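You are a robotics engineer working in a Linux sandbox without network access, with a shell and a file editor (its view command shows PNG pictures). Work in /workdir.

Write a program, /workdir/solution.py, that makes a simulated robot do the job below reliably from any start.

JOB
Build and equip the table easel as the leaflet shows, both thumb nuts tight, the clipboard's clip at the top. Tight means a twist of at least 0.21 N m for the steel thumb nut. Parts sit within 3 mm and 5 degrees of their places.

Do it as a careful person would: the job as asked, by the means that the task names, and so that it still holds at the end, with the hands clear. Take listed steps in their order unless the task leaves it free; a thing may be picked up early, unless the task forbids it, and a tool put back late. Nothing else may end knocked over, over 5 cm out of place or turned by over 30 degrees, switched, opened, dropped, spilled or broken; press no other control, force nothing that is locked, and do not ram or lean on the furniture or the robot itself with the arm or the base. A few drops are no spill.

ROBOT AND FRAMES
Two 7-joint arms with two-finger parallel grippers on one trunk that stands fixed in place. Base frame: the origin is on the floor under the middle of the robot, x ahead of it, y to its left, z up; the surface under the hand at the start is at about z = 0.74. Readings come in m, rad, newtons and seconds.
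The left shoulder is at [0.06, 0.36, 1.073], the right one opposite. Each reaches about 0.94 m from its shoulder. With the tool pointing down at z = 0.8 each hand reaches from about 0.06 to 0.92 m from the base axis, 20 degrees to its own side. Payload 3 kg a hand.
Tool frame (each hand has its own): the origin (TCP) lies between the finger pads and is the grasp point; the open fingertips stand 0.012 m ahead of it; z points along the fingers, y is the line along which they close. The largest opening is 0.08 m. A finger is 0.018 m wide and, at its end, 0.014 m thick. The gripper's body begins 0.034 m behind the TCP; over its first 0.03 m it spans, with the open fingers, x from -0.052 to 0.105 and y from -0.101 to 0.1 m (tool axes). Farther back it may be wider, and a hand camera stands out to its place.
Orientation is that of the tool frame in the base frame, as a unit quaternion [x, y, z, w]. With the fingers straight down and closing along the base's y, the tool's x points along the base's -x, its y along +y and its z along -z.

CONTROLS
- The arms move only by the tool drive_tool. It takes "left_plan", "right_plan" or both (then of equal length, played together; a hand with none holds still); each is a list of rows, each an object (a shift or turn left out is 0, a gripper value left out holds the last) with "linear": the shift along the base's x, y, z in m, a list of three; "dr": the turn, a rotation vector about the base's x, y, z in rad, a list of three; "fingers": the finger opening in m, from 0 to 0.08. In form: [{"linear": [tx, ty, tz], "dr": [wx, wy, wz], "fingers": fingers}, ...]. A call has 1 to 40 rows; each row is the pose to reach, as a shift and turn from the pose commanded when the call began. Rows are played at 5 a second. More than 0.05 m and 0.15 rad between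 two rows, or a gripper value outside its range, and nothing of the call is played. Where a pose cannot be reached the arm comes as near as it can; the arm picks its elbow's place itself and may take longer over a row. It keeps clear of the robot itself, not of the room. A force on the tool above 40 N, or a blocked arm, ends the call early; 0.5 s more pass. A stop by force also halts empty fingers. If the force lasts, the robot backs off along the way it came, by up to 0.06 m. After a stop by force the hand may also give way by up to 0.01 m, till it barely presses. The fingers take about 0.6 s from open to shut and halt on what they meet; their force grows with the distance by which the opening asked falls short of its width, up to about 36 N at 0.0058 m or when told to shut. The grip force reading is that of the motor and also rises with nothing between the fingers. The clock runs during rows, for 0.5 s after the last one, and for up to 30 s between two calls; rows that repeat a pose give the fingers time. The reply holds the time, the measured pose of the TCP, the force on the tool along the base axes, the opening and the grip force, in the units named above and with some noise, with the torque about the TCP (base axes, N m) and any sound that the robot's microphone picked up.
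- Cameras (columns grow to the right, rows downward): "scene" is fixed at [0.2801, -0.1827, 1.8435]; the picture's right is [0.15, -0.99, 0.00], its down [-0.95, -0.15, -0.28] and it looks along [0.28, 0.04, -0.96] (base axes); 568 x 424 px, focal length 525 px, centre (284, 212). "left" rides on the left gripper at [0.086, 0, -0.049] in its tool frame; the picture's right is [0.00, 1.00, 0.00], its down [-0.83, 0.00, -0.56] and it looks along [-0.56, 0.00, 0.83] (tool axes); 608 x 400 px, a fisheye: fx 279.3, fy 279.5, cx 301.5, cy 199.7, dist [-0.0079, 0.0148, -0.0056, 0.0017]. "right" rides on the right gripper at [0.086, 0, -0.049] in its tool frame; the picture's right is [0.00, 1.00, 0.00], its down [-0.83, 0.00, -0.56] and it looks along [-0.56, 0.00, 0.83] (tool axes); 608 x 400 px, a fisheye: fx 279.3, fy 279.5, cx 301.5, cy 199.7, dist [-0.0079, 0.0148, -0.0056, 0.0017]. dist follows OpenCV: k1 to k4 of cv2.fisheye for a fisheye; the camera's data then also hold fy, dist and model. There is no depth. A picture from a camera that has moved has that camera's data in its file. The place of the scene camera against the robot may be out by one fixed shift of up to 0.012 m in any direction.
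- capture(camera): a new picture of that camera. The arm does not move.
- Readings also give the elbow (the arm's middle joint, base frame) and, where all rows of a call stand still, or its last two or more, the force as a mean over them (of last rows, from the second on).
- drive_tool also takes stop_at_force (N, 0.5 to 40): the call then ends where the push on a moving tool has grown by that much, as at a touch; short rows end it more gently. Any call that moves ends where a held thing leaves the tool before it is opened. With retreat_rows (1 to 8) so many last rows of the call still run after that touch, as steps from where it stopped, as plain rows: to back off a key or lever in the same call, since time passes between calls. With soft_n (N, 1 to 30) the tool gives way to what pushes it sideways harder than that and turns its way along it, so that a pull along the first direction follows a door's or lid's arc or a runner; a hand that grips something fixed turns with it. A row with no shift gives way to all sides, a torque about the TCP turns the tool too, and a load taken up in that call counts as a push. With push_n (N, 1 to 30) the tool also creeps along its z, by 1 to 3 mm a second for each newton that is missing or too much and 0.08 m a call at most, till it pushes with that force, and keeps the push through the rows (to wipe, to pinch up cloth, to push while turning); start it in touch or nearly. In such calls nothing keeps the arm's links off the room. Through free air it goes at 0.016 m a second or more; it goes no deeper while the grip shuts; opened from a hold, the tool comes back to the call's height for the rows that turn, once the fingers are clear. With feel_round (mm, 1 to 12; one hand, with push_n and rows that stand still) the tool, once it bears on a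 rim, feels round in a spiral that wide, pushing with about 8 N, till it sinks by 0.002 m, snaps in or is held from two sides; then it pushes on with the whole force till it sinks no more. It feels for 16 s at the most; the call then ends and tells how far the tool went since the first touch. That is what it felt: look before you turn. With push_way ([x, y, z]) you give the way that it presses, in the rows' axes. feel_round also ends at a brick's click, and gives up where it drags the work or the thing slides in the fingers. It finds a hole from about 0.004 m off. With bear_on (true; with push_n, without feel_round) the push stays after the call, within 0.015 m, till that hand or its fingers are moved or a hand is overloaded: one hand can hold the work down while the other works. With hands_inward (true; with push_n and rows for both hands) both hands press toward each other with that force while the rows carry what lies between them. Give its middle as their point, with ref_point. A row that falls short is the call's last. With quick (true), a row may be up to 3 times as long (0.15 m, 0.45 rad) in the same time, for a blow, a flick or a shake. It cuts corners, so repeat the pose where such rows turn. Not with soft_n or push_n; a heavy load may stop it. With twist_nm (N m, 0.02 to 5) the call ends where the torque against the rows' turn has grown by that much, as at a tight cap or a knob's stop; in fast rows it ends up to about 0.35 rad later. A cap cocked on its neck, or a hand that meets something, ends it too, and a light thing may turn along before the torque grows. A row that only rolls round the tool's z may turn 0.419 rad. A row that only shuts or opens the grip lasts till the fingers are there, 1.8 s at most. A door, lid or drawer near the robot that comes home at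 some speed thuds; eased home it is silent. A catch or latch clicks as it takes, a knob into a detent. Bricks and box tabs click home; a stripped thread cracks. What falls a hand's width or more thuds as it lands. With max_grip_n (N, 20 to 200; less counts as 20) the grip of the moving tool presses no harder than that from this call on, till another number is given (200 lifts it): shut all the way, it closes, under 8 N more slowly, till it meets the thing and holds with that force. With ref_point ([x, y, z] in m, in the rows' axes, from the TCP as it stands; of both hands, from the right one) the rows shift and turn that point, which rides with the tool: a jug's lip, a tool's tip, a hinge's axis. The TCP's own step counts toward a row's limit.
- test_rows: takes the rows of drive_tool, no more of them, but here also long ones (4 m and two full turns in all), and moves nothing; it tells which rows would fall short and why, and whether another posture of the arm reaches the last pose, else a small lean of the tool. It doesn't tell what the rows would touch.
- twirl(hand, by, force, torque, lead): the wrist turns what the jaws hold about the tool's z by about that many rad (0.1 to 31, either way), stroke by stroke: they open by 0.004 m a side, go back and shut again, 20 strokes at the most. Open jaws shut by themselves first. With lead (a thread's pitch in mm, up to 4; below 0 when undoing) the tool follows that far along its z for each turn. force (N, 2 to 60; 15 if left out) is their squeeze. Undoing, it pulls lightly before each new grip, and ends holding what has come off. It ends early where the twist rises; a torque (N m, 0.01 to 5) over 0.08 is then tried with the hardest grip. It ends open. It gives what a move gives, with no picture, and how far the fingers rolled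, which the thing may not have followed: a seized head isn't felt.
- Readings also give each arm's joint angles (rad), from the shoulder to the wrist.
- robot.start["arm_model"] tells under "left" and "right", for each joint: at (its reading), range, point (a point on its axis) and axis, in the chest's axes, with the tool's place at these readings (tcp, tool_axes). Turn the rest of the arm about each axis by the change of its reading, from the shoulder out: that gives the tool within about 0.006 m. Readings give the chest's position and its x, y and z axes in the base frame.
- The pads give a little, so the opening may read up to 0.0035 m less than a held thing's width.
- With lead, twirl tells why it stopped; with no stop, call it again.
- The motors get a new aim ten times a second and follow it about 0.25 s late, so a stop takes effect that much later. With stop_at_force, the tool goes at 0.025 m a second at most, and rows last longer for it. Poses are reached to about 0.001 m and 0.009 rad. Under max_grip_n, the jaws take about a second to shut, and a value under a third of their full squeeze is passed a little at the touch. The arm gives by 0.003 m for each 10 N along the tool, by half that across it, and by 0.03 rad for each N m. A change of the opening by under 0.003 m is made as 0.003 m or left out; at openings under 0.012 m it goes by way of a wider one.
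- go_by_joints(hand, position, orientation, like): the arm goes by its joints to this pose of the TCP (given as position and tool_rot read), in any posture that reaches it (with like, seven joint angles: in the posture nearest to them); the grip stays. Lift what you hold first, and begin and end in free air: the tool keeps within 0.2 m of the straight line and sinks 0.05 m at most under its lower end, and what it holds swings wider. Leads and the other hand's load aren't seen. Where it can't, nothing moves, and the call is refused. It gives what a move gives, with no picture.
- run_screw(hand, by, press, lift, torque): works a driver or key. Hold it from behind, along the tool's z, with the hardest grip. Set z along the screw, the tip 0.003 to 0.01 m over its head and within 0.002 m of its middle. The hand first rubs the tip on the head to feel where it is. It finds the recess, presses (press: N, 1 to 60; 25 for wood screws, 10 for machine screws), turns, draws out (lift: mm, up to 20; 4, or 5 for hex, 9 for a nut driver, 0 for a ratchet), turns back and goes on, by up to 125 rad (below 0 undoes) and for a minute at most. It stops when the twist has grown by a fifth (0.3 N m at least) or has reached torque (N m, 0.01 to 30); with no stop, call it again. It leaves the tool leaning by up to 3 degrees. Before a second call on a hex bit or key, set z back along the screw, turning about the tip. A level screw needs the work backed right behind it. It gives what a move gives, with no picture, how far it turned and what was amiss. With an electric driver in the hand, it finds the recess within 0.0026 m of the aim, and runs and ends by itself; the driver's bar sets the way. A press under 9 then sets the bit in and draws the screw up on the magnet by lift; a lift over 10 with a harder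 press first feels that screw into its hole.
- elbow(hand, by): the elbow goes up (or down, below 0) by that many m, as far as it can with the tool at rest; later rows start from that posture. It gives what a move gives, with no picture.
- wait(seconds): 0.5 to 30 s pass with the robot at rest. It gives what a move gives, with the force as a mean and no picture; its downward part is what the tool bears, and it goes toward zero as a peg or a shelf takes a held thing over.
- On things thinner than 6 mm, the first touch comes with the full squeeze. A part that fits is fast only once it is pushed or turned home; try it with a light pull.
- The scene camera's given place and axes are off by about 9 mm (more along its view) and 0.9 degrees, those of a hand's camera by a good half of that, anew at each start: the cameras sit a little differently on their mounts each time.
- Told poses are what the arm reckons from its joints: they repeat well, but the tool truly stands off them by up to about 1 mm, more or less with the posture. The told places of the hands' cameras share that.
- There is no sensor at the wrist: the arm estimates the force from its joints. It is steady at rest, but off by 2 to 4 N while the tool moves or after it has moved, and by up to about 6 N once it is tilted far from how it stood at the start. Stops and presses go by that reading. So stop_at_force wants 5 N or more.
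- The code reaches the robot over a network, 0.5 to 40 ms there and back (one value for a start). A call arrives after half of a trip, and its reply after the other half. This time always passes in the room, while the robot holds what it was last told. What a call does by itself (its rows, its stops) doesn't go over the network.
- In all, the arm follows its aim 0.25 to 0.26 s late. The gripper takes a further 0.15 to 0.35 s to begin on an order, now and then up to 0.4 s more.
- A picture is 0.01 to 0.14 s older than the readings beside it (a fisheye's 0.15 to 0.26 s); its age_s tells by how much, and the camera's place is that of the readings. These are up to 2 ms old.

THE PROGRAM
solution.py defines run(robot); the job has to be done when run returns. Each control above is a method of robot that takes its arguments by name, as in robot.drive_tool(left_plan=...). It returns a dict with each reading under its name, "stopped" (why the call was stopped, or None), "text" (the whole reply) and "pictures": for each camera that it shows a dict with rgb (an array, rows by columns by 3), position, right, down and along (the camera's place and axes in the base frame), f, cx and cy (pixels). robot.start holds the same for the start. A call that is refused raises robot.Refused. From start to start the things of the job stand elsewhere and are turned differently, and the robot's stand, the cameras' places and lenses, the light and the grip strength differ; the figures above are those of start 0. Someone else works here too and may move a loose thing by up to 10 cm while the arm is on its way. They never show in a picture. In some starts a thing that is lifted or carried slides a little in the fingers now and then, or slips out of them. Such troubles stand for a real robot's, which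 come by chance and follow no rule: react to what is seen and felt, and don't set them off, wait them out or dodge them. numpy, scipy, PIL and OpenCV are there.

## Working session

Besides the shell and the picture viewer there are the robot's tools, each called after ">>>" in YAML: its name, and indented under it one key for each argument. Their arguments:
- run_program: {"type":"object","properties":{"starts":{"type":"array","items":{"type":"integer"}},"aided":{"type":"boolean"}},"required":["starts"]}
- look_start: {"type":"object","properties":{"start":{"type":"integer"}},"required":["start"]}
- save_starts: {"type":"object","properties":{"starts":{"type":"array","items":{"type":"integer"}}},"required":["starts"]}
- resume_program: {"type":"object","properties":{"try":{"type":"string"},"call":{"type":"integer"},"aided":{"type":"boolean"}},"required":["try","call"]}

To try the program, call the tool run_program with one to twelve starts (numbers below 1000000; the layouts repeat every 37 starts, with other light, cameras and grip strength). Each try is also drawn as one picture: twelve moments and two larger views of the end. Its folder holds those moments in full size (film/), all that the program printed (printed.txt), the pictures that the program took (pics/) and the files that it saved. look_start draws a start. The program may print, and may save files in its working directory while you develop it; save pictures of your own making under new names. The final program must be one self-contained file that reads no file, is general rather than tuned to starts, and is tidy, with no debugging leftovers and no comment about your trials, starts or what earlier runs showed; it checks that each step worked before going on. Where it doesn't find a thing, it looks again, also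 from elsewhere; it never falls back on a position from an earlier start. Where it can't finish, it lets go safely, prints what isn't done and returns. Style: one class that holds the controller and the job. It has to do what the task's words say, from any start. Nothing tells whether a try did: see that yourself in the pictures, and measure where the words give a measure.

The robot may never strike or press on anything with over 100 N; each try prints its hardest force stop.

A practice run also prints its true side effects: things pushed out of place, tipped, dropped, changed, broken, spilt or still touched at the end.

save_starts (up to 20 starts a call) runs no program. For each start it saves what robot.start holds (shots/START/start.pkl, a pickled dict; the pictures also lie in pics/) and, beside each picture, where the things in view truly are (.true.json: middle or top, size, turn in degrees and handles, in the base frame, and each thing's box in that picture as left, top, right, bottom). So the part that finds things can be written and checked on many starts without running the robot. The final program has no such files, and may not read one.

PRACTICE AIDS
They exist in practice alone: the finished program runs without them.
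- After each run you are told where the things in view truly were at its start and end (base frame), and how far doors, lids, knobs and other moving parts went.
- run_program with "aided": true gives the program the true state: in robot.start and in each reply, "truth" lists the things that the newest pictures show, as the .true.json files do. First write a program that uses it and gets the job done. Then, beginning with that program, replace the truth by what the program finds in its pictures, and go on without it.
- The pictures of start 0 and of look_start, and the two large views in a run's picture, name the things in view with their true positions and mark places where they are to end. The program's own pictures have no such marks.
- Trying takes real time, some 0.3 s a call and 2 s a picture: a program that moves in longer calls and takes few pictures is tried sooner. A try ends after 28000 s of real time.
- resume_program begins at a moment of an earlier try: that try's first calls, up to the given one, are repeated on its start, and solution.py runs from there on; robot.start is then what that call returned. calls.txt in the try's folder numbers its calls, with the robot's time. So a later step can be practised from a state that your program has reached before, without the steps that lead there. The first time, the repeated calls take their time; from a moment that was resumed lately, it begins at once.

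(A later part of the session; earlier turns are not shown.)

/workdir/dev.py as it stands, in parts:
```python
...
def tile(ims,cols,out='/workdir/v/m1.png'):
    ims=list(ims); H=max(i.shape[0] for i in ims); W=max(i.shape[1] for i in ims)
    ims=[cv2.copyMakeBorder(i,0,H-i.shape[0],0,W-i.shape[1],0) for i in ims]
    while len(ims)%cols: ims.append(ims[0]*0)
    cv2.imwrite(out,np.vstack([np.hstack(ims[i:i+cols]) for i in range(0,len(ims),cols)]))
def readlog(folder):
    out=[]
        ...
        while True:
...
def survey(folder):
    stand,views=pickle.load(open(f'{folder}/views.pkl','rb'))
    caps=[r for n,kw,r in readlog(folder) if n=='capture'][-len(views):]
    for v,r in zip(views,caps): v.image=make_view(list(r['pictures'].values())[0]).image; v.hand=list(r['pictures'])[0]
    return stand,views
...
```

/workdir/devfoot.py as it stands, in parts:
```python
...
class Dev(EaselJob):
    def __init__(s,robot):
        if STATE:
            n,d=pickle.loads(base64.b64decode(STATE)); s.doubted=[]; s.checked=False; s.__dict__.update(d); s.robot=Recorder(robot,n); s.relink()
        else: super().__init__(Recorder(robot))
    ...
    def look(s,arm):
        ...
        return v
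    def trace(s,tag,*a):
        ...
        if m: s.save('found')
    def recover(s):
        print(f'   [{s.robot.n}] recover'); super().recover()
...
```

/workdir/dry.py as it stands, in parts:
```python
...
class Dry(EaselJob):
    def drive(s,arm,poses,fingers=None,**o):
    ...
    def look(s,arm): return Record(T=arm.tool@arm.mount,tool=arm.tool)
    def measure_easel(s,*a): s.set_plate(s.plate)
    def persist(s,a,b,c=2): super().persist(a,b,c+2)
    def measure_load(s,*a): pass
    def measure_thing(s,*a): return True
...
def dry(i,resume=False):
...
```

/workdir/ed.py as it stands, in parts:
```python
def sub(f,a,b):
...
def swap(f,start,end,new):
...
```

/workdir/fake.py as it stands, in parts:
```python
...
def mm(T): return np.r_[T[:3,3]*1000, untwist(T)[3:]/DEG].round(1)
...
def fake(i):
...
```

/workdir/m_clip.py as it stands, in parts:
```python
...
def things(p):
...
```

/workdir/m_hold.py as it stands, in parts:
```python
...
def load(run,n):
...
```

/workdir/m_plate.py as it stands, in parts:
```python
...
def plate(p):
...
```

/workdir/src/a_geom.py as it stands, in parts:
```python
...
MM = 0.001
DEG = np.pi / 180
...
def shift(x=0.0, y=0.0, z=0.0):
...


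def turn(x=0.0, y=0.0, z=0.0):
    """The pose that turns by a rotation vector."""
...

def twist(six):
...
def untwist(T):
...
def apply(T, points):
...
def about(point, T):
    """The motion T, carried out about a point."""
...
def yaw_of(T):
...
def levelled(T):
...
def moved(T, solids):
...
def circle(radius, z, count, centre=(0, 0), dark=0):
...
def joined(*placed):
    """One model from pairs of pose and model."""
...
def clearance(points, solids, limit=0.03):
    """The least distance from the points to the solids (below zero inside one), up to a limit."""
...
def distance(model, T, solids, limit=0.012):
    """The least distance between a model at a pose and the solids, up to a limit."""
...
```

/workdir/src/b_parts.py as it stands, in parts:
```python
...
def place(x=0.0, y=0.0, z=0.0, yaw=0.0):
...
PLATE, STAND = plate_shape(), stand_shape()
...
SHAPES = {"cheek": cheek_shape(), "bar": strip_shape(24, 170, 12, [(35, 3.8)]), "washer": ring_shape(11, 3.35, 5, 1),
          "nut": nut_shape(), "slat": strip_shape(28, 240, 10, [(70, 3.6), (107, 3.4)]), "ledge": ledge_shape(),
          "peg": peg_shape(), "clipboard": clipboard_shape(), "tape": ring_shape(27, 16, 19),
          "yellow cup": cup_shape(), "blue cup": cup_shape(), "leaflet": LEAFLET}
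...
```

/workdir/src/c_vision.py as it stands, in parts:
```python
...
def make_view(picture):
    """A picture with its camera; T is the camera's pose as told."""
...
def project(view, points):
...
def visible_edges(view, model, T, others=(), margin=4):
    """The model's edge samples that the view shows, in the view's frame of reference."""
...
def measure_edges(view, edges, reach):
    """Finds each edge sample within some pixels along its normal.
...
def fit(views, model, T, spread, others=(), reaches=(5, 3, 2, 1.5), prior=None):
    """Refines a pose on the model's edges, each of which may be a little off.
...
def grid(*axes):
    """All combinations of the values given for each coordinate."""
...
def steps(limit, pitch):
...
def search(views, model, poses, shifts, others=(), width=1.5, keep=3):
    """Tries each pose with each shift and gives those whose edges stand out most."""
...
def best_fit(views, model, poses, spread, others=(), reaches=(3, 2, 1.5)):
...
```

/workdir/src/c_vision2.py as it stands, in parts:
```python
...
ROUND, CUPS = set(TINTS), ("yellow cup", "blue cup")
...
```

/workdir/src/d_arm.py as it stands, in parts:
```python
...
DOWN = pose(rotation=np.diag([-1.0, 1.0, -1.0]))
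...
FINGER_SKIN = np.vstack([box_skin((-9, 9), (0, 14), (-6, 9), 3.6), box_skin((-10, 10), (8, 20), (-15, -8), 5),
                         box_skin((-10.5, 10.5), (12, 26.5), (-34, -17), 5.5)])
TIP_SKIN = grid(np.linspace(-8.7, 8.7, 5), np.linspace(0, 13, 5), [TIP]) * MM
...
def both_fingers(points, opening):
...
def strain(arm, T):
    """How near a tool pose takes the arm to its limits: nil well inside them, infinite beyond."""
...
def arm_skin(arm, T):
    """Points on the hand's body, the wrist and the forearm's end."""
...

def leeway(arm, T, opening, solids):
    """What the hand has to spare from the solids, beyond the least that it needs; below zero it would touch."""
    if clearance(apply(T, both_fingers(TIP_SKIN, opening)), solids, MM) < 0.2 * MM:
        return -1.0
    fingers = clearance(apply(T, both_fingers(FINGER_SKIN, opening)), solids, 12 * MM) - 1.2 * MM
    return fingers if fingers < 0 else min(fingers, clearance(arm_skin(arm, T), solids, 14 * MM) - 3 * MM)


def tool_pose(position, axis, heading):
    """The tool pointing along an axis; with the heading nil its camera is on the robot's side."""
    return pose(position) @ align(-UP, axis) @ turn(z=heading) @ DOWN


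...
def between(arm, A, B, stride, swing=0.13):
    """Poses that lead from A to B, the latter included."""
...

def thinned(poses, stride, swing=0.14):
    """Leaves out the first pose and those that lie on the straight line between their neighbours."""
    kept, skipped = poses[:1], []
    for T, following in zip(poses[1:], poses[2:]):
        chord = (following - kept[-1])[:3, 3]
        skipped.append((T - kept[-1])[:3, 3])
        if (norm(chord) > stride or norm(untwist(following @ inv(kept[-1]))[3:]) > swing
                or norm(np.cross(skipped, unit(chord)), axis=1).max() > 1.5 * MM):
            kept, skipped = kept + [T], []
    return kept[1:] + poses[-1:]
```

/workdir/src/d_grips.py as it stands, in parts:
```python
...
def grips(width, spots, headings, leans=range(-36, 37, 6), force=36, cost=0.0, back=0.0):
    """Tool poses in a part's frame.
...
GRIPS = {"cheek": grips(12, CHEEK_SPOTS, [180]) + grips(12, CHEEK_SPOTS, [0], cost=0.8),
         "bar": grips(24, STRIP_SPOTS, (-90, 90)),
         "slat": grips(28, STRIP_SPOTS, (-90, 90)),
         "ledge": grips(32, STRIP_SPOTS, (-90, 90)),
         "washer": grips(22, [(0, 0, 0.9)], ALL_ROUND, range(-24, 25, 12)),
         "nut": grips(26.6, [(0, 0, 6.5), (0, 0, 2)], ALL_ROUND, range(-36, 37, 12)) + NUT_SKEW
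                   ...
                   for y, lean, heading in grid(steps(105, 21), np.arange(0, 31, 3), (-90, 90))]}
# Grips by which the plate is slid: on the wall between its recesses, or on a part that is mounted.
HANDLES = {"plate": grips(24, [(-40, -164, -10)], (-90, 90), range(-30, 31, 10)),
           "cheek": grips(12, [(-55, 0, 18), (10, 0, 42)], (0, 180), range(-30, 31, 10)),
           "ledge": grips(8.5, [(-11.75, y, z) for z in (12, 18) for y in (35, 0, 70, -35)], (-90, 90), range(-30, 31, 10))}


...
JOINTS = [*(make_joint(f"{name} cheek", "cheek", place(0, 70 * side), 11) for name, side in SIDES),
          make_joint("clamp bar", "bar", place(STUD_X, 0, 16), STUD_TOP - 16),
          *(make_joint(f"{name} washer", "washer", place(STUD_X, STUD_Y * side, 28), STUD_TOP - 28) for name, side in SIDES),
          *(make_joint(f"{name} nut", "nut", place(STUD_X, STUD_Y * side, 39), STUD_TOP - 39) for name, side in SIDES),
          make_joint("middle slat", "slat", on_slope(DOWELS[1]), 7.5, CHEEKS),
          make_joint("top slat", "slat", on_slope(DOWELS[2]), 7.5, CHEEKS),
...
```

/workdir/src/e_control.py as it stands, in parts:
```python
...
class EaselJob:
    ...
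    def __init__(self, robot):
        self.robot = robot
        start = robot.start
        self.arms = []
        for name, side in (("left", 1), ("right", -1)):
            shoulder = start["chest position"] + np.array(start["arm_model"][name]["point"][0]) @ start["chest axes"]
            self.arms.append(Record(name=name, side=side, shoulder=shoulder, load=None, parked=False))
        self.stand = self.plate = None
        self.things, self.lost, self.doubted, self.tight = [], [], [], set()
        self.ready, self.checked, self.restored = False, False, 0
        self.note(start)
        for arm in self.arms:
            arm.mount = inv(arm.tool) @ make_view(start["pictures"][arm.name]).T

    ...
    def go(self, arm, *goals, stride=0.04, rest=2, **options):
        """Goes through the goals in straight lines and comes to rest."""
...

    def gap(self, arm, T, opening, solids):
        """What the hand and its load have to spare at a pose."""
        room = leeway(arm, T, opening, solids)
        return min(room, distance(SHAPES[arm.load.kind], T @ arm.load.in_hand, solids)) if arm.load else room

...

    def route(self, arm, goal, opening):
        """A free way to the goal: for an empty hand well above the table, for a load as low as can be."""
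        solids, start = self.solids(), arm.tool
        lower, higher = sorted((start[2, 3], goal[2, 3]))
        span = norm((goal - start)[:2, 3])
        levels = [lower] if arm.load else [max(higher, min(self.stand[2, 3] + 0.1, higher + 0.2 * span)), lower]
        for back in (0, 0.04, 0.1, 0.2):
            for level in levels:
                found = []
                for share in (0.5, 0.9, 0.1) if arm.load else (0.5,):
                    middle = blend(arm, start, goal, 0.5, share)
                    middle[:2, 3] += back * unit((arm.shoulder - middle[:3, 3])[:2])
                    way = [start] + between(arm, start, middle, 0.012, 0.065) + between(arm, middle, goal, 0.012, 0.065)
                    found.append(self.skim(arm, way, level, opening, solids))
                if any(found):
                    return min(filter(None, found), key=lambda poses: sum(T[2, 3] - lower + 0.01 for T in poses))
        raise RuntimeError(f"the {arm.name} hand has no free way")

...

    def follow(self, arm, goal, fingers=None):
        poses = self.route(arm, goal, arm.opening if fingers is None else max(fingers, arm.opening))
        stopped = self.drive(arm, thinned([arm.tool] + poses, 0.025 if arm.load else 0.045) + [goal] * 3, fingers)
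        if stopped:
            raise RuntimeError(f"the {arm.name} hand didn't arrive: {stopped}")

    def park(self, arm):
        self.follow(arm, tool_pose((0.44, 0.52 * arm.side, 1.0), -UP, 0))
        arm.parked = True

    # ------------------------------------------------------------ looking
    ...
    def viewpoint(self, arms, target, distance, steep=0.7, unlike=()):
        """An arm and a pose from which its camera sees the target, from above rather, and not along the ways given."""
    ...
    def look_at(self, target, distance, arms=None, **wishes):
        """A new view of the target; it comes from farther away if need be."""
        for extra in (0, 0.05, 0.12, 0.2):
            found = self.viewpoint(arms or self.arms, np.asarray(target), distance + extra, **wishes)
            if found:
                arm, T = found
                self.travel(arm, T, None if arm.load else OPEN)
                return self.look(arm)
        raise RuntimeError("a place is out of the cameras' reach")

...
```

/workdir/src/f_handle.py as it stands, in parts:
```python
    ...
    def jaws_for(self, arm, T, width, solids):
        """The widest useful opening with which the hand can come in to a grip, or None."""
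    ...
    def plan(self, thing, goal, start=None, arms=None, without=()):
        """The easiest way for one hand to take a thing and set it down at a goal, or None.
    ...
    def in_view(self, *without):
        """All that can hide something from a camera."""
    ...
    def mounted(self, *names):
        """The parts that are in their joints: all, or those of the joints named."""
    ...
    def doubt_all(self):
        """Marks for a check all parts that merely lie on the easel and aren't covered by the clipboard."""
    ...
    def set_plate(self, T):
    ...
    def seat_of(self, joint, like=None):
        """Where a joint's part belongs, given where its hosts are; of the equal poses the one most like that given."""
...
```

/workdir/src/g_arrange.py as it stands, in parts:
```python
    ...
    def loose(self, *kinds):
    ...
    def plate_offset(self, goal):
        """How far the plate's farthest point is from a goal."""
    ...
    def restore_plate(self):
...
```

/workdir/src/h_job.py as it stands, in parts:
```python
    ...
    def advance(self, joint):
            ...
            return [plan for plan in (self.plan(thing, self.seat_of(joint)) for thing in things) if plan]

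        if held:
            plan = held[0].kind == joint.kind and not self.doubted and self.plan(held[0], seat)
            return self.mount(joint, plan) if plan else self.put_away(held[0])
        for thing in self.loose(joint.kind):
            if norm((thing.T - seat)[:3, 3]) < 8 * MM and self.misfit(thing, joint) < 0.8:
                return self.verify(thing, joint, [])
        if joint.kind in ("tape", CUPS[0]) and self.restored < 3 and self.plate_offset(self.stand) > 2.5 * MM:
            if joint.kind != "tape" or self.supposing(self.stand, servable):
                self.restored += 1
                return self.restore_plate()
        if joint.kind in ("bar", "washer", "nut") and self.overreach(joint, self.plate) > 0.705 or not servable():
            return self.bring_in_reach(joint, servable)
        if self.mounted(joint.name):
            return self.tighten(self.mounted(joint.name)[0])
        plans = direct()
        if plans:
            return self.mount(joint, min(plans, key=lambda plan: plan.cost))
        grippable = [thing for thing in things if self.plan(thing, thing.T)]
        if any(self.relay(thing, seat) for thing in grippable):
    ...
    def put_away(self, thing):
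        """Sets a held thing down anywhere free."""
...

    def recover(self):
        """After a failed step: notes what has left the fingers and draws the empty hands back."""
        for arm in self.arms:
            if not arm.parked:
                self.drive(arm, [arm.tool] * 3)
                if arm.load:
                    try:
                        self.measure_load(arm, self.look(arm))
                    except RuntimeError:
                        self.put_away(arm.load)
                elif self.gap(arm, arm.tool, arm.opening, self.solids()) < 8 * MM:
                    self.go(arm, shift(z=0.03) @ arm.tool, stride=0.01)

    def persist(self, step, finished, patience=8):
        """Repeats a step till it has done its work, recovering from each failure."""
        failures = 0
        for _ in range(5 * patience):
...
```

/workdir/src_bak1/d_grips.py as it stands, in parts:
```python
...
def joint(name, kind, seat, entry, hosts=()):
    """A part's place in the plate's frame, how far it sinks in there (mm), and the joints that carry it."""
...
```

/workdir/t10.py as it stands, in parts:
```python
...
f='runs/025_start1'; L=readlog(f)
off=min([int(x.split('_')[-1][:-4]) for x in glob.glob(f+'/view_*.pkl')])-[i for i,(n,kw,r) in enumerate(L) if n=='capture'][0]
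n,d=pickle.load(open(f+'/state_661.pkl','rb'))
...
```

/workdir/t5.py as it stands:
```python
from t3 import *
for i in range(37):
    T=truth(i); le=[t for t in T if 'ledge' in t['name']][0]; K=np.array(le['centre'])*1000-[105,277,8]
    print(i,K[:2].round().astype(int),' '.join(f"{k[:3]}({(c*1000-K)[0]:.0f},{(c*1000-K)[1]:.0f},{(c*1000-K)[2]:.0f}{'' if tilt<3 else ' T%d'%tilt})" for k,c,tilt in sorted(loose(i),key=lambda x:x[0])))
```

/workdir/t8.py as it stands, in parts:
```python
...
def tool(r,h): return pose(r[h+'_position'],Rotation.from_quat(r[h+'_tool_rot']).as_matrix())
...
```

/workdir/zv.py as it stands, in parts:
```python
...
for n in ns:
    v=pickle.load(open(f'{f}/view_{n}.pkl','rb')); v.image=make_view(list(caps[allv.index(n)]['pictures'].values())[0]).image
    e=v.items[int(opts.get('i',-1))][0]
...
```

```bash
cd /workdir; cat > t11.py <<'E'
from fake import *
seen=set()
for i in range(37):
    j=fake(i); K=mm(j.stand)[:2].round().astype(int)
    key=tuple((K/5).round())
    if key in seen: continue
    seen.add(key)
    if K[0]<700: print(i,K); continue
    out=[]
    for dx in (0,-20,-40):
        j=fake(i); j.things=[t for t in j.things if t.kind=='leaflet']; j.set_plate(j.stand@place(dx)); row=[]
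        for jt in JOINTS:
            t=Record(kind=jt.kind,T=j.plate@jt.seat,seat=jt.seat,joint=jt)
            p=j.plan(t,t.T,t.T); j.things.append(t)
            row.append('-' if not p else f'{p.arm.name[0]}{p.cost:.1f}')
        out.append(f'   {dx}: '+' '.join(f'{x:5s}' for x in row))
    print(i,K); print('\n'.join(out),flush=True)
E
python t11.py
```

```text
0 [ 625 -127]
1 [775 -77]
   0: r0.8  r0.1  -     -     -     r10.7 r3.5  r0.2  r0.1  l0.1  l0.2  r0.3  r0.1  r3.1  r0.1  r0.0 
   -20: r0.4  r0.0  -     -     -     r4.3  r1.8  l0.1  r0.1  l0.2  l0.1  r0.3  r0.2  r1.5  r0.1  r0.0 
   -40: r0.1  r0.0  -     -     r2.0  r2.3  r1.3  l0.1  r0.2  l0.2  l0.1  r0.3  r0.2  r0.6  r0.1  r0.0 
3 [775  23]
   0: l0.1  r0.4  -     -     -     -     -     r0.1  l0.3  r0.2  l0.1  r0.1  l0.1  r4.6  r0.1  r0.0 
   -20: l0.1  r0.1  -     -     -     l3.5  l11.2 r0.1  l0.1  r0.2  l0.3  r0.1  l0.1  r2.4  r0.1  r0.0 
   -40: l0.0  r0.1  -     -     -     l1.8  r3.5  r0.2  l0.1  r0.2  l0.3  r0.2  r0.1  r1.3  r0.1  r0.0 
4 [575 -77]
5 [675 -27]
8 [725 -77]
   0: r0.1  r0.0  -     r4.0  r1.1  r1.6  r1.0  l0.1  r0.2  l0.2  r0.1  r0.3  l0.2  r0.2  r0.1  r0.0 
   -20: r0.0  r0.0  r2.8  r1.7  r0.3  r1.2  r0.3  l0.1  l0.2  l0.2  r0.1  r0.3  l0.1  r0.0  r0.1  r0.1 
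   -40: l0.0  r0.0  r1.1  r0.5  r0.3  r0.4  r0.3  l0.2  l0.1  l0.2  r0.1  r0.3  l0.1  r0.0  r0.1  r0.1 
9 [675 -77]
11 [725  23]
   0: l0.0  r0.0  -     l3.1  -     l1.4  r2.6  r0.2  r0.1  r0.3  l0.3  r0.3  r0.1  r0.8  r0.1  r0.0 
   -20: l0.0  r0.0  -     l1.2  r3.2  l1.1  r1.4  r0.2  r0.1  r0.3  l0.3  l0.2  r0.1  r0.3  r0.1  r0.0 
   -40: l0.0  r0.0  l2.6  l0.3  r1.3  l0.3  r1.1  r0.2  r0.1  r0.4  l0.3  l0.1  r0.1  r0.0  r0.1  r0.0 
14 [ 825 -127]
   0: r1.7  r0.5  -     -     -     -     -     r0.2  r0.7  r0.4  r1.9  r0.1  r0.2  -     r0.2  r0.0 
   -20: r1.0  r0.3  -     -     -     -     -     r0.2  r0.2  l0.4  r1.0  r0.2  r0.1  -     r0.1  r0.0 
   -40: r0.5  r0.2  -     -     -     r9.5  r2.9  r0.3  r0.1  l0.2  r0.5  r0.3  r0.1  r4.1  r0.1  r0.0 
15 [ 725 -177]
   0: r0.0  r0.4  r2.3  r0.6  r0.3  r0.5  r0.3  l0.7  r0.4  l0.2  r0.2  r0.3  r0.4  r0.0  r0.1  r0.0 
   -20: r0.0  r0.3  r0.7  r0.3  r0.3  r0.3  r0.3  l0.5  r0.4  l0.2  l0.1  r0.3  r0.4  r0.0  r0.1  r0.1 
   -40: r0.0  r0.4  r0.0  r0.3  r0.0  r0.3  r0.0  l0.3  r0.5  l0.2  l0.1  r0.3  r0.5  r0.0  r0.1  r0.2 
18 [ 775 -127]
   0: r0.3  r0.2  -     -     -     r4.3  r2.1  r0.4  r0.2  l0.1  r0.3  r0.3  r0.2  r3.0  r0.1  r0.0 
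   -20: r0.1  r0.2  -     -     r2.5  r2.2  r1.4  r0.4  r0.2  l0.1  r0.1  r0.3  r0.2  r1.2  r0.1  r0.0 
   -40: r0.0  r0.2  -     r2.7  r0.8  r1.3  r0.7  l0.2  r0.2  l0.1  l0.1  r0.3  r0.2  r0.3  r0.1  r0.0 
20 [ 675 -127]
21 [825  23]
   0: l1.2  r1.9  -     -     -     -     -     l0.2  l2.7  r0.2  l0.5  r0.8  l1.7  -     r0.6  r0.0 
   -20: l0.7  r1.1  -     -     -     -     -     l0.1  l1.3  r0.2  l0.1  r0.4  l0.7  -     r0.3  r0.0 
   -40: l0.3  r0.7  -     -     -     -     -     r0.1  l0.6  r0.2  l0.1  r0.1  l0.2  -     r0.1  r0.0 
23 [ 775 -177]
   0: r0.1  r0.4  -     -     r3.6  r2.5  r1.5  r0.5  r0.2  l0.7  r0.1  r0.3  r0.2  r3.1  r0.1  r0.0 
   -20: r0.0  r0.4  -     r3.2  r1.4  r1.4  r1.3  r0.5  r0.2  l0.4  r0.1  r0.3  r0.3  r1.2  r0.1  r0.0 
   -40: r0.0  r0.4  r3.6  r1.2  r0.4  r1.0  r0.3  r0.6  r0.4  l0.3  r0.2  r0.3  r0.4  r0.2  r0.1  r0.0 
27 [675  23]
30 [625 -27]
35 [725 -27]
   0: l0.0  r0.0  -     -     r2.9  l2.8  r1.3  l0.2  l0.1  l0.2  l0.3  r0.3  l0.1  r0.5  r0.1  r0.0 
   -20: l0.0  r0.0  r5.2  l3.5  r1.1  l1.5  r1.0  l0.2  l0.1  l0.3  r0.1  r0.3  l0.1  r0.0  r0.1  r0.0 
   -40: l0.0  r0.0  r2.5  l1.4  r0.3  l1.2  r0.3  l0.2  l0.1  l0.3  r0.1  r0.3  l0.1  r0.0  r0.1  r0.1 
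```

View /workdir/runs/025_start1/film.png

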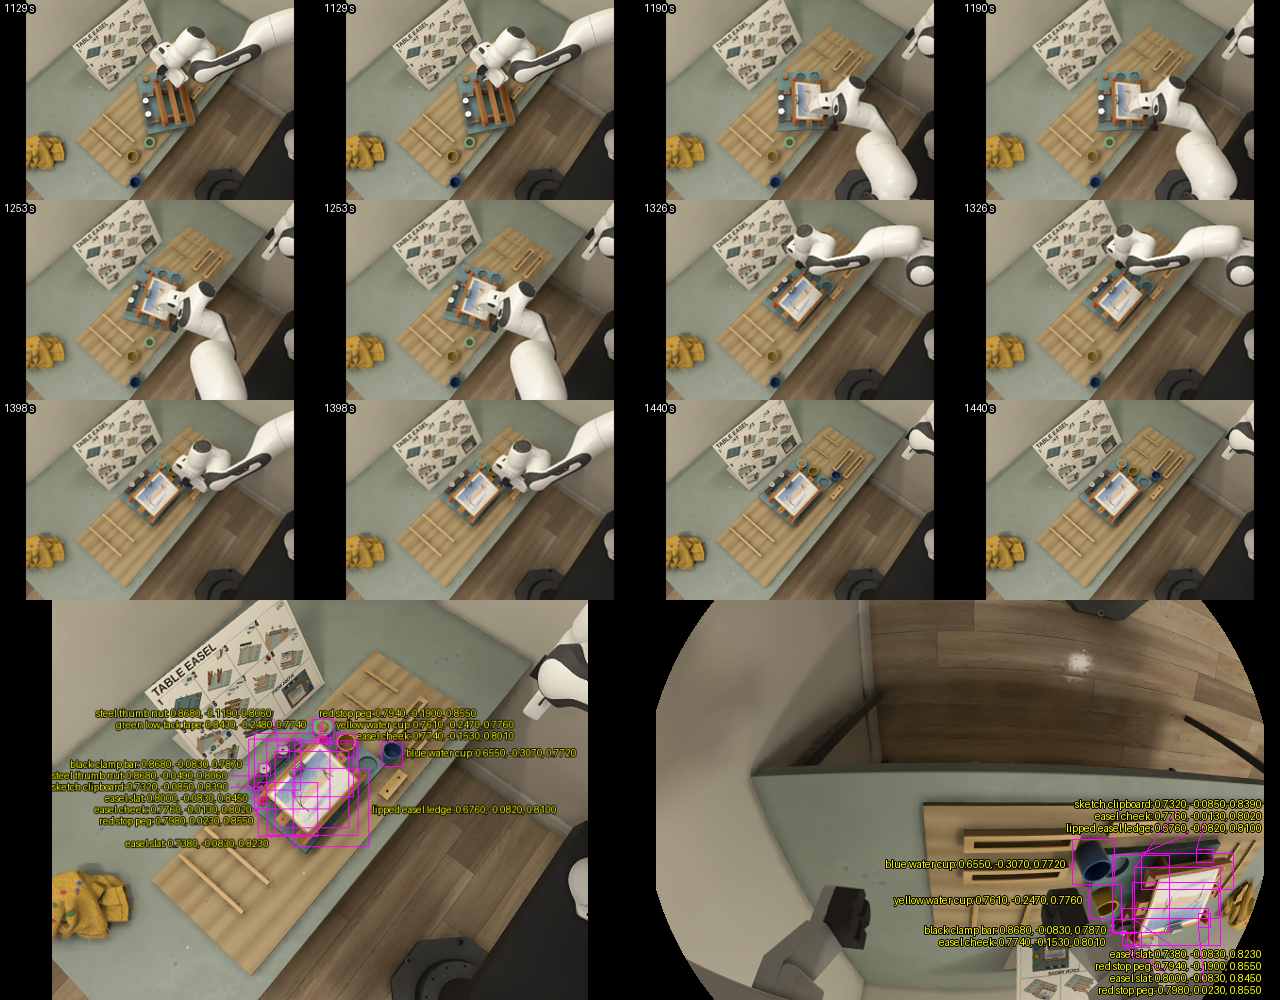

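```bash
cd /workdir; cat > t12.py <<'E'
from dev import readlog,tile
from fake import *
f='runs/025_start1'; caps=[r for n,kw,r in readlog(f) if n=='capture']; allv=sorted(int(x.split('_')[-1][:-4]) for x in glob.glob(f+'/view_*.pkl')); ims=[]
for n in (640,661):
    v=pickle.load(open(f'{f}/view_{n}.pkl','rb')); v.image=make_view(list(caps[allv.index(n)]['pictures'].values())[0]).image
    e=v.items[0][0]; p,s,o,w=measure_edges(v,e,1.5); sc=2
    im=cv2.resize(np.clip(v.image[...,::-1]*1.3,0,255).astype(np.uint8),None,fx=sc,fy=sc,interpolation=cv2.INTER_CUBIC)
    for u,oo,ww in zip(project(v,p),o,w):
        col=(255,0,0) if ww<0.2 else (0,255,0) if abs(oo)<0.9 else (0,0,255)
        cv2.circle(im,tuple(int(round(((x+0.5)*sc-0.5)*16)) for x in u),20,col,-1,cv2.LINE_AA,4)
    print(n,len(e),(w<0.2).mean(),((w>=0.2)&(abs(o)>=0.9)).mean()); ims.append(im[::-1,::-1][100:700])
tile(ims,1)
E
python t12.py
```

```text
640 186 0.043010752688172046 0.15053763440860216
661 652 0.03374233128834356 0.2684049079754601
```

View /workdir/v/m1.png

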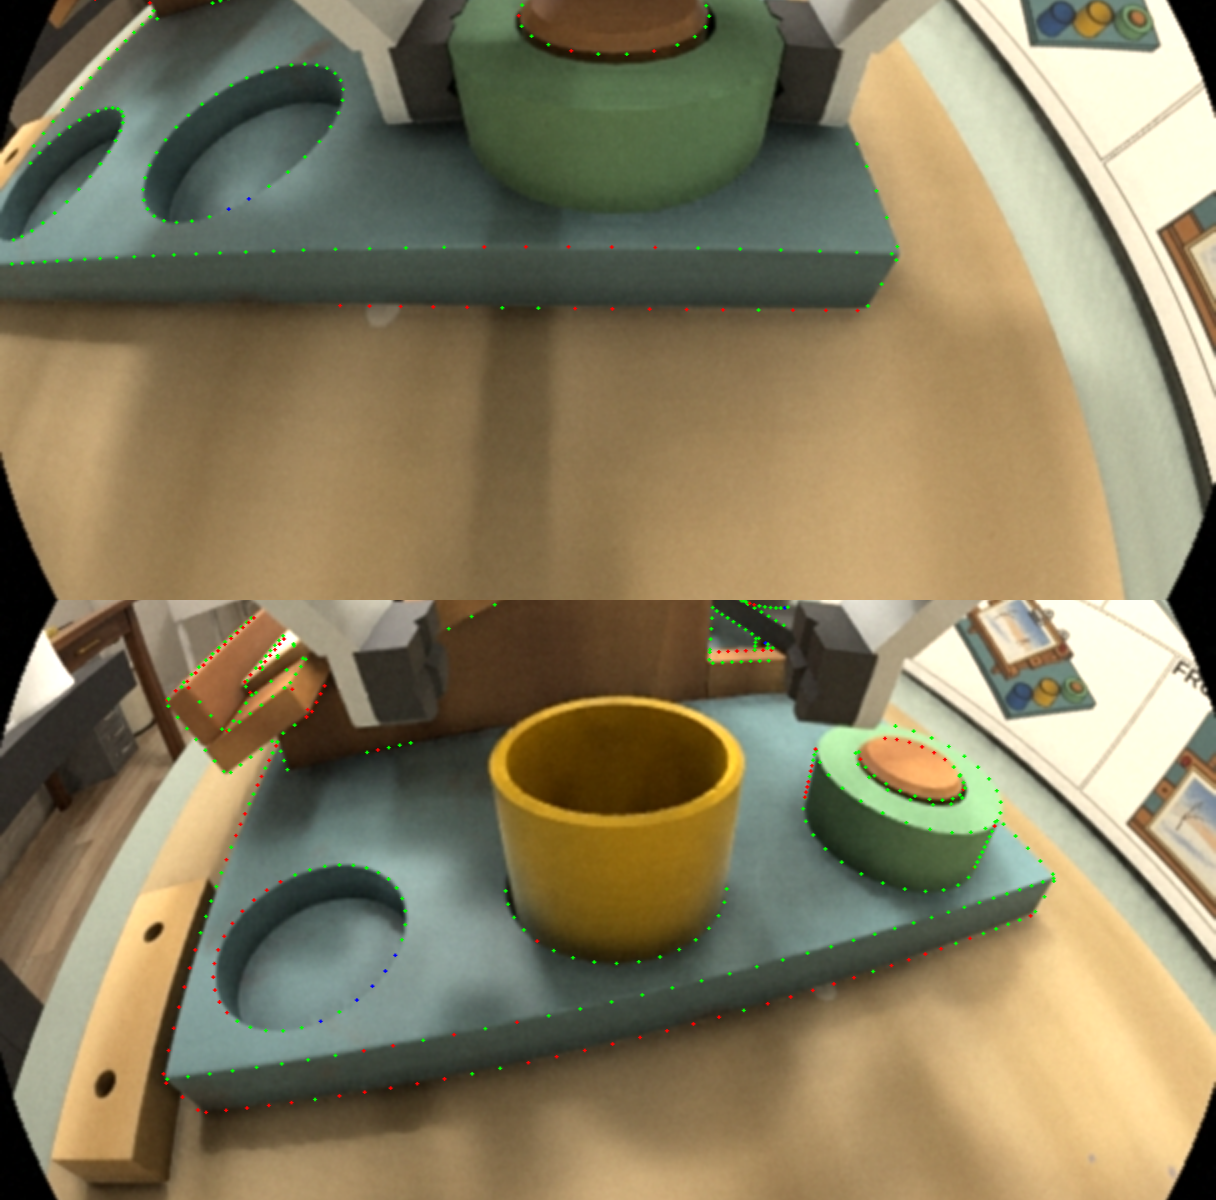

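```bash
cd /workdir; cp -r src src_bak3; cat ed.py; cat > e1.py <<'E'
from ed import *
swap('d_arm','def leeway(','def tool_pose(','''def leeway(arm, T, opening, solids, limit=11 * MM):
    """What the hand has to spare from the solids, beyond the least that it needs; below zero it would touch."""
    if clearance(apply(T, both_fingers(TIP_SKIN, opening)), solids, MM) < 0.2 * MM:
        return -1.0
    fingers = clearance(apply(T, both_fingers(FINGER_SKIN, opening)), solids, limit + 1.2 * MM) - 1.2 * MM
    return fingers if fingers < 0 else min(fingers, clearance(arm_skin(arm, T), solids, limit + 3 * MM) - 3 * MM)


''')
t=open('src/d_arm.py').read(); t=t[:t.index('def thinned(')]+'''def paced(poses, strides):
    """Rows along the poses, each no longer than the stride that is given for its place."""
    moves = np.array([untwist(inv(A) @ B) for A, B in zip(poses, poses[1:])])
    lengths, angles = norm(moves[:, :3], axis=1), norm(moves[:, 3:], axis=1)
    durations = np.maximum((lengths + 0.1 * angles) / np.minimum(strides[1:], strides[:-1]), angles / 0.13)
    times = np.r_[0, np.cumsum(durations + 1e-6)]
    places = np.interp(np.linspace(0, times[-1], int(times[-1]) + 2)[1:-1], times, np.arange(len(poses)))
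    return [poses[int(p)] @ twist(moves[int(p)] * (p % 1)) for p in places] + poses[-1:]
'''
open('src/d_arm.py','w').write(t)
swap('e_control','    def gap(','    def route(','''    def gap(self, arm, T, opening, solids, limit=0.015):
        """What the hand and its load have to spare at a pose, up to a limit."""
        room = leeway(arm, T, opening, solids, limit)
        return min(room, distance(SHAPES[arm.load.kind], T @ arm.load.in_hand, solids, limit)) if arm.load else room

    def skim(self, arm, way, level, opening, solids):
        """The way between its two ends, raised to the level and over all that lies beneath; None if that isn't free or in reach."""
        ends = [(T, self.gap(arm, T, opening, solids) - 0.5 * MM) for T in (way[0], way[-1])]

        def apart(T, end):
            return norm((T - end)[:3, 3]) + 0.1 * norm(untwist(T @ inv(end))[3:])

        def free(T, margin):
            return self.gap(arm, T, opening, solids) >= min(margin, *(room + 0.1 * apart(T, end) for end, room in ends))

        flat, heights = [shift(z=-T[2, 3]) @ T for T in way], []
        for T in flat:
            low, high = level, level if free(shift(z=level) @ T, 13 * MM) else level + 0.192
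            while high - low > 4 * MM:
                middle = (low + high) / 2
                low, high = (low, middle) if free(shift(z=middle) @ T, 13 * MM) else (middle, high)
            heights.append(high)
        heights[0], heights[-1] = max(heights[0], way[0][2, 3]), max(heights[-1], way[-1][2, 3])
        steps_apart = np.abs(np.subtract.outer(*[np.arange(len(way))] * 2))
        heights = np.max(np.array(heights) - 0.018 * np.maximum(steps_apart - 1, 0), 1)
        heights = np.minimum(np.maximum.accumulate(heights), np.maximum.accumulate(heights[::-1])[::-1])
        corners = [way[0]] + [shift(z=z) @ T for z, T in zip(heights, flat)] + [way[-1]]
        dense = [T for A, B in zip(corners, corners[1:]) if apart(A, B) > 1e-6 for T in between(arm, A, B, 0.012, 0.065)]
        inner = [T for T in dense if min(apart(T, end) for end, _ in ends) > 0.02]
        if all(np.isfinite(strain(arm, T)) and free(T, 3 * MM) for T in inner):
            return dense or [way[-1]]
        return None

''')
swap('e_control','    def follow(','    def park(','''    def follow(self, arm, goal, fingers=None):
        """Goes along a free way, the slower the less room there is, as the arm cuts corners."""
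        opening, solids = max(fingers or 0, arm.opening), self.solids()
        poses = [arm.tool] + self.route(arm, goal, opening)
        strides = [max(6 * MM, self.gap(arm, T, opening, solids, 0.025 if arm.load else 0.045)) for T in poses]
        stopped = self.drive(arm, paced(poses, strides) + [goal] * 3, fingers)
        if stopped:
            raise RuntimeError(f"the {arm.name} hand didn't arrive: {stopped}")

''')
sub('e_control','self.things, self.lost, self.doubted, self.tight = [], [], [], set()\n        self.ready, self.checked, self.restored = False, False, 0',
 'self.things, self.lost, self.doubted, self.astray, self.restored, self.tight = [], [], [], [], [], set()\n        self.ready = self.checked = False')
sub('e_control','found = self.viewpoint(arms or self.arms, np','found = self.viewpoint(arms or [arm for arm in self.arms if not arm.load], np')
swap('f_handle','    def measure_easel(','    def measure_load(','''    def measure_easel(self, view, span=0.015):
        """Corrects the pose of the plate with all that is on it, if the view shows enough of them.

        If it has been pushed it is looked for within the span.
        """
        parts = self.mounted()
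        easel = joined((np.eye(4), PLATE), *((thing.seat, SHAPES[thing.kind]) for thing in parts))
        others = [s for s in self.in_view(*parts) if min(norm(s.middle - apply(self.plate, own.middle)) for own in PLATE.solids) > 1e-6]
        if len(visible_edges(view, easel, self.plate, others)) < 120:
            return
        flat, spread = shift(z=self.stand[2, 3] - self.plate[2, 3]) @ levelled(self.plate), (2, 2, 0.8, 0.2, 0.2, 0.7)
        found = fit([view], easel, self.plate, spread, others, (6, 4, 2.5, 1.5), prior=flat)
        if found.support < 0.62:
            pivot = view.tool[:3, 3] if span < 0.02 else flat[:3, 3]
            poses = [about(pivot, turn(z=a)) @ flat for a in steps(10 + 100 * span, 1) * DEG]
            poses = search([view], easel, poses, grid(*[steps(span, max(1.5 * MM, span / 24))] * 2, [0]), others, 2)
            found = max(found, best_fit([view], easel, poses, spread, others, (5, 3, 2, 1.5)), key=lambda result: result.support)
        self.trace("easel", view, easel, found, self.plate, others)
        if found.support < 0.43:
            self.astray.append(view.T[:3, 2])
            raise RuntimeError("the easel isn't seen where it was")
        if self.plate_offset(found.T) > 0.015:
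            self.doubt_all()
        self.astray = []
        self.set_plate(found.T)

''')
swap('h_job','        if joint.kind in ("tape", CUPS[0])','        if joint.kind in ("bar", "washer", "nut") and','''        if joint.kind in ("slat", CUPS[0]) and self.restored.count(joint.kind) < 2 and self.plate_offset(self.stand) > 3 * MM:
            self.restored.append(joint.kind)
            return self.restore_plate()
''')
swap('h_job','    def recover(','    def persist(','''    def recover(self):
        """After a failed step: notes what has left the fingers, draws the hands back and looks for the plate if it has gone."""
        for arm in self.arms:
            if not arm.parked:
                self.drive(arm, [arm.tool] * 3)
                if arm.load:
                    try:
                        self.measure_load(arm, self.look(arm))
                    except RuntimeError:
                        self.put_away(arm.load)
                if self.astray or self.gap(arm, arm.tool, arm.opening, self.solids()) < 4 * MM:
                    self.go(arm, shift(z=0.07 if self.astray else 0.03) @ arm.tool, stride=8 * MM)
        if self.astray:
            self.measure_easel(self.look_at(apply(self.plate, (0, -0.04, 0)), 0.3, unlike=self.astray[1:]), 0.1)

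''')
sub('d_grips',''',
           "ledge": grips(8.5, [(-11.75, y, z) for z in (12, 18) for y in (35, 0, 70, -35)], (-90, 90), range(-30, 31, 10))}''','}')
sub('d_grips','or on a part that is mounted','or on a cheek')
E
python e1.py; sed -i 's/s.doubted=\[\]; s.checked=False; s.__dict__.update(d);/s.astray=[]; s.__dict__.update(d); s.restored=s.restored if isinstance(s.restored,list) else [];/' devfoot.py
(python dry.py -v 6 > v/d6.txt 2>&1 &  python dry.py -v 9 > v/d9.txt 2>&1; wait); cat v/d6.txt v/d9.txt | cut -c1-260
```

```text
def sub(f,a,b):
    s=open('/workdir/src/'+f).read(); assert s.count(a)==1,(f,s.count(a),a); open('/workdir/src/'+f,'w').write(s.replace(a,b))
def swap(f,start,end,new):
    s=open('/workdir/src/'+f).read(); a=s.index(start); b=s.index(end,a+1) if end else len(s)
    open('/workdir/src/'+f,'w').write(s[:a]+new+s[b:])
6 [775.  23.]
  left cheek t=28 cpu=5 ['chee:r']
  right cheek t=50 cpu=8 ['chee:r']
  clamp bar t=186 cpu=21 ['PLATE [-100.    5.   45.]', 'shelve peg r [-199  -92  -16]', 'peg:r', 'shelve washer l [-97   9   0]', 'wash:l', 'shelve nut l [-94 -36   0]', 'nut:l', 'shelve nut l [-58  24   0]', 'nut:l', 'by l [10 70 56] 0.095', 'bar:l']
  left washer t=208 cpu=24 ['wash:l']
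trouble: the right washer is out of reach wherever the plate stands
trouble: the right washer is out of reach wherever the plate stands
trouble: the right washer is out of reach wherever the plate stands
trouble: the right washer is out of reach wherever the plate stands
giving up: a step failed too often
not done: right washer, left nut, right nut, middle slat, top slat, ledge, left peg, right peg, clipboard, tape, yellow cup, blue cup
   t=221 cpu=71 
9 [675. -77.]
  left cheek t=27 cpu=3 ['chee:r']
  right cheek t=49 cpu=7 ['chee:r']
  clamp bar t=74 cpu=10 ['bar:r']
  left washer t=103 cpu=18 ['wash:r']
  right washer t=127 cpu=24 ['wash:r']
  left nut t=379 cpu=31 ['nut:r', 'stroke r 23']
trouble: the left hand has no free way
trouble: the left hand has no free way
trouble: the left hand has no free way
trouble: the left hand has no free way
giving up: a step failed too often
trouble: there is no place for the nut
trouble: the left hand has no free way
not done: right nut, middle slat, top slat, ledge, left peg, right peg, clipboard, tape, yellow cup, blue cup
   t=430 cpu=139 PLATE [-75.  -20.   37.5]; by l [10 70 54] 0.052; nut:lTraceback (most recent call last):
  File "/workdir/e1.py", line 2, in <module>
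    swap('d_arm','def leeway(','def tool_pose(','''def leeway(arm, T, opening, solids, limit=11 * MM):
    ~~~~^^^^^^^^^^^^^^^^^^^^^^^^^^^^^^^^^^^^^^^^^^^^^^^^^^^^^^^^^^^^^^^^^^^^^^^^^^^^^^^^^^^^^^^^^^^^^^
        """What the hand has to spare from the solids, beyond the least that it needs; below zero it would touch."""
        ^^^^^^^^^^^^^^^^^^^^^^^^^^^^^^^^^^^^^^^^^^^^^^^^^^^^^^^^^^^^^^^^^^^^^^^^^^^^^^^^^^^^^^^^^^^^^^^^^^^^^^^^^^^^
    ...<5 lines>...
    
    
    ''')
    ^^^^
  File "/workdir/ed.py", line 4, in swap
    s=open('/workdir/src/'+f).read(); a=s.index(start); b=s.index(end,a+1) if end else len(s)
      ~~~~^^^^^^^^^^^^^^^^^^^
FileNotFoundError: [Errno 2] No such file or directory: '/workdir/src/d_arm'
```

```bash
cd /workdir; cat > ed.py <<'E'
def _p(f): return '/workdir/src/'+f+('' if f.endswith('.py') else '.py')
def sub(f,a,b):
    s=open(_p(f)).read(); assert s.count(a)==1,(f,s.count(a),a); open(_p(f),'w').write(s.replace(a,b))
def swap(f,start,end,new):
    s=open(_p(f)).read(); a=s.index(start); b=s.index(end,a+1) if end else len(s)
    open(_p(f),'w').write(s[:a]+new+s[b:])
E
python e1.py; cat > t13.py <<'E'
from dry import *
j=dry(6,True); j.astray=[]; j.restored=[]
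print(mm(inv(j.stand)@j.plate))
for t in j.things: print(t.kind,mm(inv(j.stand)@t.T),t.seat is not None and mm(t.seat),t.joint and t.joint.name)
w=j.loose('washer')[0]; jt=JOINTS[4]; seat=j.seat_of(jt)
print('grippable',[bool(j.plan(w,w.T,arms=[a])) for a in j.arms],'servable',[bool(j.plan(w,seat,seat,[a])) for a in j.arms],'direct',j.plan(w,seat))
for a in j.arms:
    for nm,P in(('pick',w.T),('seat',seat)):
        S=j.solids(w)+moved(P,SHAPES['washer'].solids)
        print(a.name,nm,[(int(round(yaw_of(g.T@DOWN)/DEG)),int(round(np.arcsin((g.T[:3,0])[2])/DEG))) for g in GRIPS['washer'] if np.isfinite(strain(a,P@g.T)) and j.jaws_for(a,P@g.T,g.width,S)])
E
python t13.py
```

```text
[-100.    5.    0.   -0.    0.   45.]
cheek [-149.5   54.5    0.    -0.     0.    45. ] [ 0. 70.  0.  0.  0.  0.] left cheek
cheek [-50.5 -44.5   0.   -0.    0.   45. ] [  0. -70.   0.   0.   0.   0.] right cheek
bar [-27.2  77.8  16.   -0.    0.   45. ] [103.  -0.  16.  -0.   0.  -0.] clamp bar
slat [-20. 277.  -6.   0.   0.   0.] False None
slat [ 41. 277.  -6.   0.   0.   0.] False None
ledge [105. 277.  -6.   0.   0.   0.] False None
clipboard [  45. -357.   -6.    0.    0.    0.] False None
leaflet [165. -70.   0.   0.   0.   0.] False None
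peg [-199.3  -92.3  -16.     0.     0.   -15. ] False None
washer [-51.9 102.6  28.   -0.    0.   45. ] [103.  35.  28.  -0.   0.  -0.] left washer
blue cup [-180.  379.  -16.    0.    0.    0.] False None
peg [-141. -221.  -16.    0.    0.    0.] False None
washer [-46.  184.  -16.5   0.    0.    0. ] False None
yellow cup [-141.  264.  -16.    0.    0.    0.] False None
tape [-192.   180.   -16.5    0.     0.     0. ] False None
nut [-141.   -87.5    0.    -0.     0.    45. ] [-94.4 -36.4   0.    0.    0.    0. ] None
nut [-158.   -19.6    0.    -0.     0.    90. ] [-58.4  23.6   0.    0.    0.   45. ] None
grippable [False, False] servable [True, False] direct None
left pick []
left seat [(0, -12), (0, 0), (0, 12), (15, 12), (15, 24), (30, 12), (30, 24), (60, 24), (165, -12), (165, 0), (180, -12), (180, 0), (180, 12), (-165, -24), (-165, -12), (-150, -24), (-150, -12), (-120, -24), (-120, -12), (-120, 0), (-105, -24), (-105, -12), (-105, 0), (-90, -24), (-90, -12), (-90, 0), (-15, 0), (-15, 12)]
right pick []
right seat []
```

```bash
cd /workdir; cat > t13.py <<'E'
from dry import *
j=dry(9,True); j.astray=[]; j.restored=[]
print(mm(inv(j.stand)@j.plate))
for t in j.things:
    if not t.joint: print(t.kind,mm(inv(j.stand)@t.T))
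w=j.loose('nut')[0]; jt=JOINTS[6]; seat=j.seat_of(jt)
print('grippable',[bool(j.plan(w,w.T,arms=[a])) for a in j.arms],'servable',[bool(j.plan(w,seat,seat,[a])) for a in j.arms],'direct',j.plan(w,seat))
for a in j.arms:
    S=j.solids(w)+moved(w.T,SHAPES['nut'].solids)
    for i,g in enumerate(GRIPS['nut']):
        T=w.T@g.T
        if T[2,2]<-0.43 and np.isfinite(strain(a,T)) and j.jaws_for(a,T,g.width,S): print(a.name,i,'axis',T[:3,2],'cam',T[:3,0],'in nut',g.T[:3,2],round(strain(a,T),2))
E
python t13.py; python t5.py 2>/dev/null | head -5
```

```text
[0. 0. 0. 0. 0. 0.]
slat [-20. 277.  -6.   0.   0.   0.]
slat [ 41. 277.  -6.   0.   0.   0.]
ledge [105. 277.  -6.   0.   0.   0.]
clipboard [  45. -357.   -6.    0.    0.    0.]
leaflet [165. -70.   0.   0.   0.   0.]
peg [-175. -143.  -11.    0.    0.    0.]
blue cup [-150.  396.  -16.    0.    0.    0.]
peg [  29. -238.  -16.    0.    0.    0.]
yellow cup [-160.  279.  -16.    0.    0.    0.]
tape [-166.   173.   -16.5    0.     0.     0. ]
nut [-218.  -78.  -12.    0.  -90.    0.]
grippable [True, False] servable [True, True] direct None
0 [ 625 -127] blu(-84,427,4 T16) nut(-139,98,-8) nut(-170,-70,-8) peg(-48,-232,-2) peg(-112,-219,-2) tap(-141,182,-7) was(13,209,-14) was(-183,-6,-14) yel(-187,277,7)
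1 [775 -77] blu(-223,361,4 T19) nut(-170,-8,-8) nut(-220,-144,-15 T14) peg(-138,-170,-2) peg(-46,-263,-2) tap(-160,187,-7) was(-156,54,-14) was(-47,258,-14) yel(-146,288,7)
2 [775 -77] blu(-219,383,5 T24) nut(-170,-8,-8) nut(-178,-90,-8) peg(-114,-237,-2) peg(-184,-301,-2) tap(-175,175,-7) was(-170,107,-14) was(-153,30,-14) yel(-160,279,7)
3 [775  23] blu(-194,376,7) nut(-170,-8,-8) nut(-203,-58,-8) peg(-55,-283,-2) peg(-196,-302,-2) tap(-134,194,-7) was(8,254,-14) was(-192,139,-14) yel(-160,279,7)
4 [575 -77] blu(-87,421,5 T24) nut(-170,-8,-8) nut(-155,-60,-8) peg(-202,-253,-2) peg(-123,-245,-2) tap(-158,209,-7) was(-140,95,-14) was(-187,123,-14) yel(-160,279,7)Traceback (most recent call last):
  File "/workdir/t13.py", line 12, in <module>
    if T[2,2]<-0.43 and np.isfinite(strain(a,T)) and j.jaws_for(a,T,g.width,S): print(a.name,i,'axis',T[:3,2],'cam',T[:3,0],'in nut',g.T[:3,2],round(strain(a,T),2))
                                                                                                                                               ~~~~~^^^^^^^^^^^^^^^
TypeError: type numpy.ndarray doesn't define __round__ method
```

```bash
cd /workdir; sed -i 's/round(strain(a,T),2)/strain(a,T).round(2)/' t13.py; python t13.py | tail -n +14;  python t5.py | grep -E "nut\([^)]*T|peg\([^)]*T|was\([^)]*T" | grep -oE "^[0-9]+ \[[^]]*\]|(nut|peg|was)\([^)]*T[0-9]*\)" | tr '\n' ' '
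```

```text
left 360 axis [ 0.71  0.   -0.71] cam [ 0.71 -0.    0.71] in nut [-0.71  0.   -0.71] 0.85
1 [775 -77] nut(-220,-144,-15 T14) 9 [675 -77] nut(-226,-78,-12 T90) 13 [675 -77] nut(-220,-129,-15 T14) 15 [ 725 -177] nut(-225,-94,-12 T90) 16 [725 -77] nut(-221,-55,-14 T33) peg(-141,-170,-9 T90) 17 [675 -27] nut(-218,-116,-13 T53) 20 [ 675 -127] peg(-156,-183,3 T4) 25 [ 825 -127] nut(-218,-53,-13 T52) 30 [625 -27] nut(-218,-153,-13 T53) 
```

```bash
cd /workdir; for r in 9 13 15 16 17 25; do echo $r; grep -h "found" runs/010_start$r/printed.txt | grep -v "tilt 0 vs 0" | sed 's/  */ /g' | cut -c1-170; done
```

```text
9
13
15
16
17
25
```

```bash
cd /workdir; ls runs/010_start9 | head -20; head -c 1500 runs/010_start9/printed.txt; cat t9.py | head -30; cat t8.py | head -20
```

```text
calls.txt
film
film.png
log.pkl
pics
printed.txt
solution.py
views.pkl
K [675.15 -77.65 764.16   0.     0.    -0.03] truth [675. -77. 765.] [array([-2.13, -4.26,  1.39,  0.28,  0.04, -0.37]), array([-1.43,  0.69,  3.62, -0.3 ,  0.08,  0.04])] 2.788858398
3.71719697
from dev import *
L=readlog('runs/022_start1')
last=None;out=[]
for i,(n,kw,r) in enumerate(L):
    if n=='drive_tool' and last is not None:
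        for a in('left','right'):
            if a+'_plan' in kw and not r['stopped']:
                row=kw[a+'_plan'][-1]; c=np.array(row['linear'])*1000
                m=(np.array(r[a+'_position'])-last[a+'_position'])*1000
                if norm(c)<9 and norm(row['dr'])<0.03: out.append((i,a,len(kw[a+'_plan']),c.round(1),(m-c).round(1),[k for k in kw if 'plan' not in k], kw[a+'_plan'][0].get('fingers')))
    if 'left_position' in r: last=r
for o in out:
    if o[6] is None: print(*o[:6])
from dev import *
import sys
L=readlog(glob.glob(f'runs/{sys.argv[1]}*')[0])
def tool(r,h): return pose(r[h+'_position'],Rotation.from_quat(r[h+'_tool_rot']).as_matrix())
last=L[0][2]
for i,(n,kw,r) in enumerate(L):
    if n=='drive_tool' and int(sys.argv[2])<=i<=int(sys.argv[3]):
        h='left' if 'left_plan' in kw else 'right'; row=kw[h+'_plan'][-1]; A=tool(last,h)
        G=pose(A[:3,3]+row['linear'],(turn(*row['dr'])@A)[:3,:3]); B=tool(r,h)
        print(i,h[0],len(kw[h+'_plan']),'cmd',np.array(row['linear'])*1000,'err',(B-G)[:3,3]*1000,untwist(B@inv(G))[3:]/DEG,'F',r[h+'_wrist_force'],'dt %.1f'%(r['time_s']-last['time_s']),(r['stopped'] or '')[:200])
    if 'left_position' in r: last=r
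```

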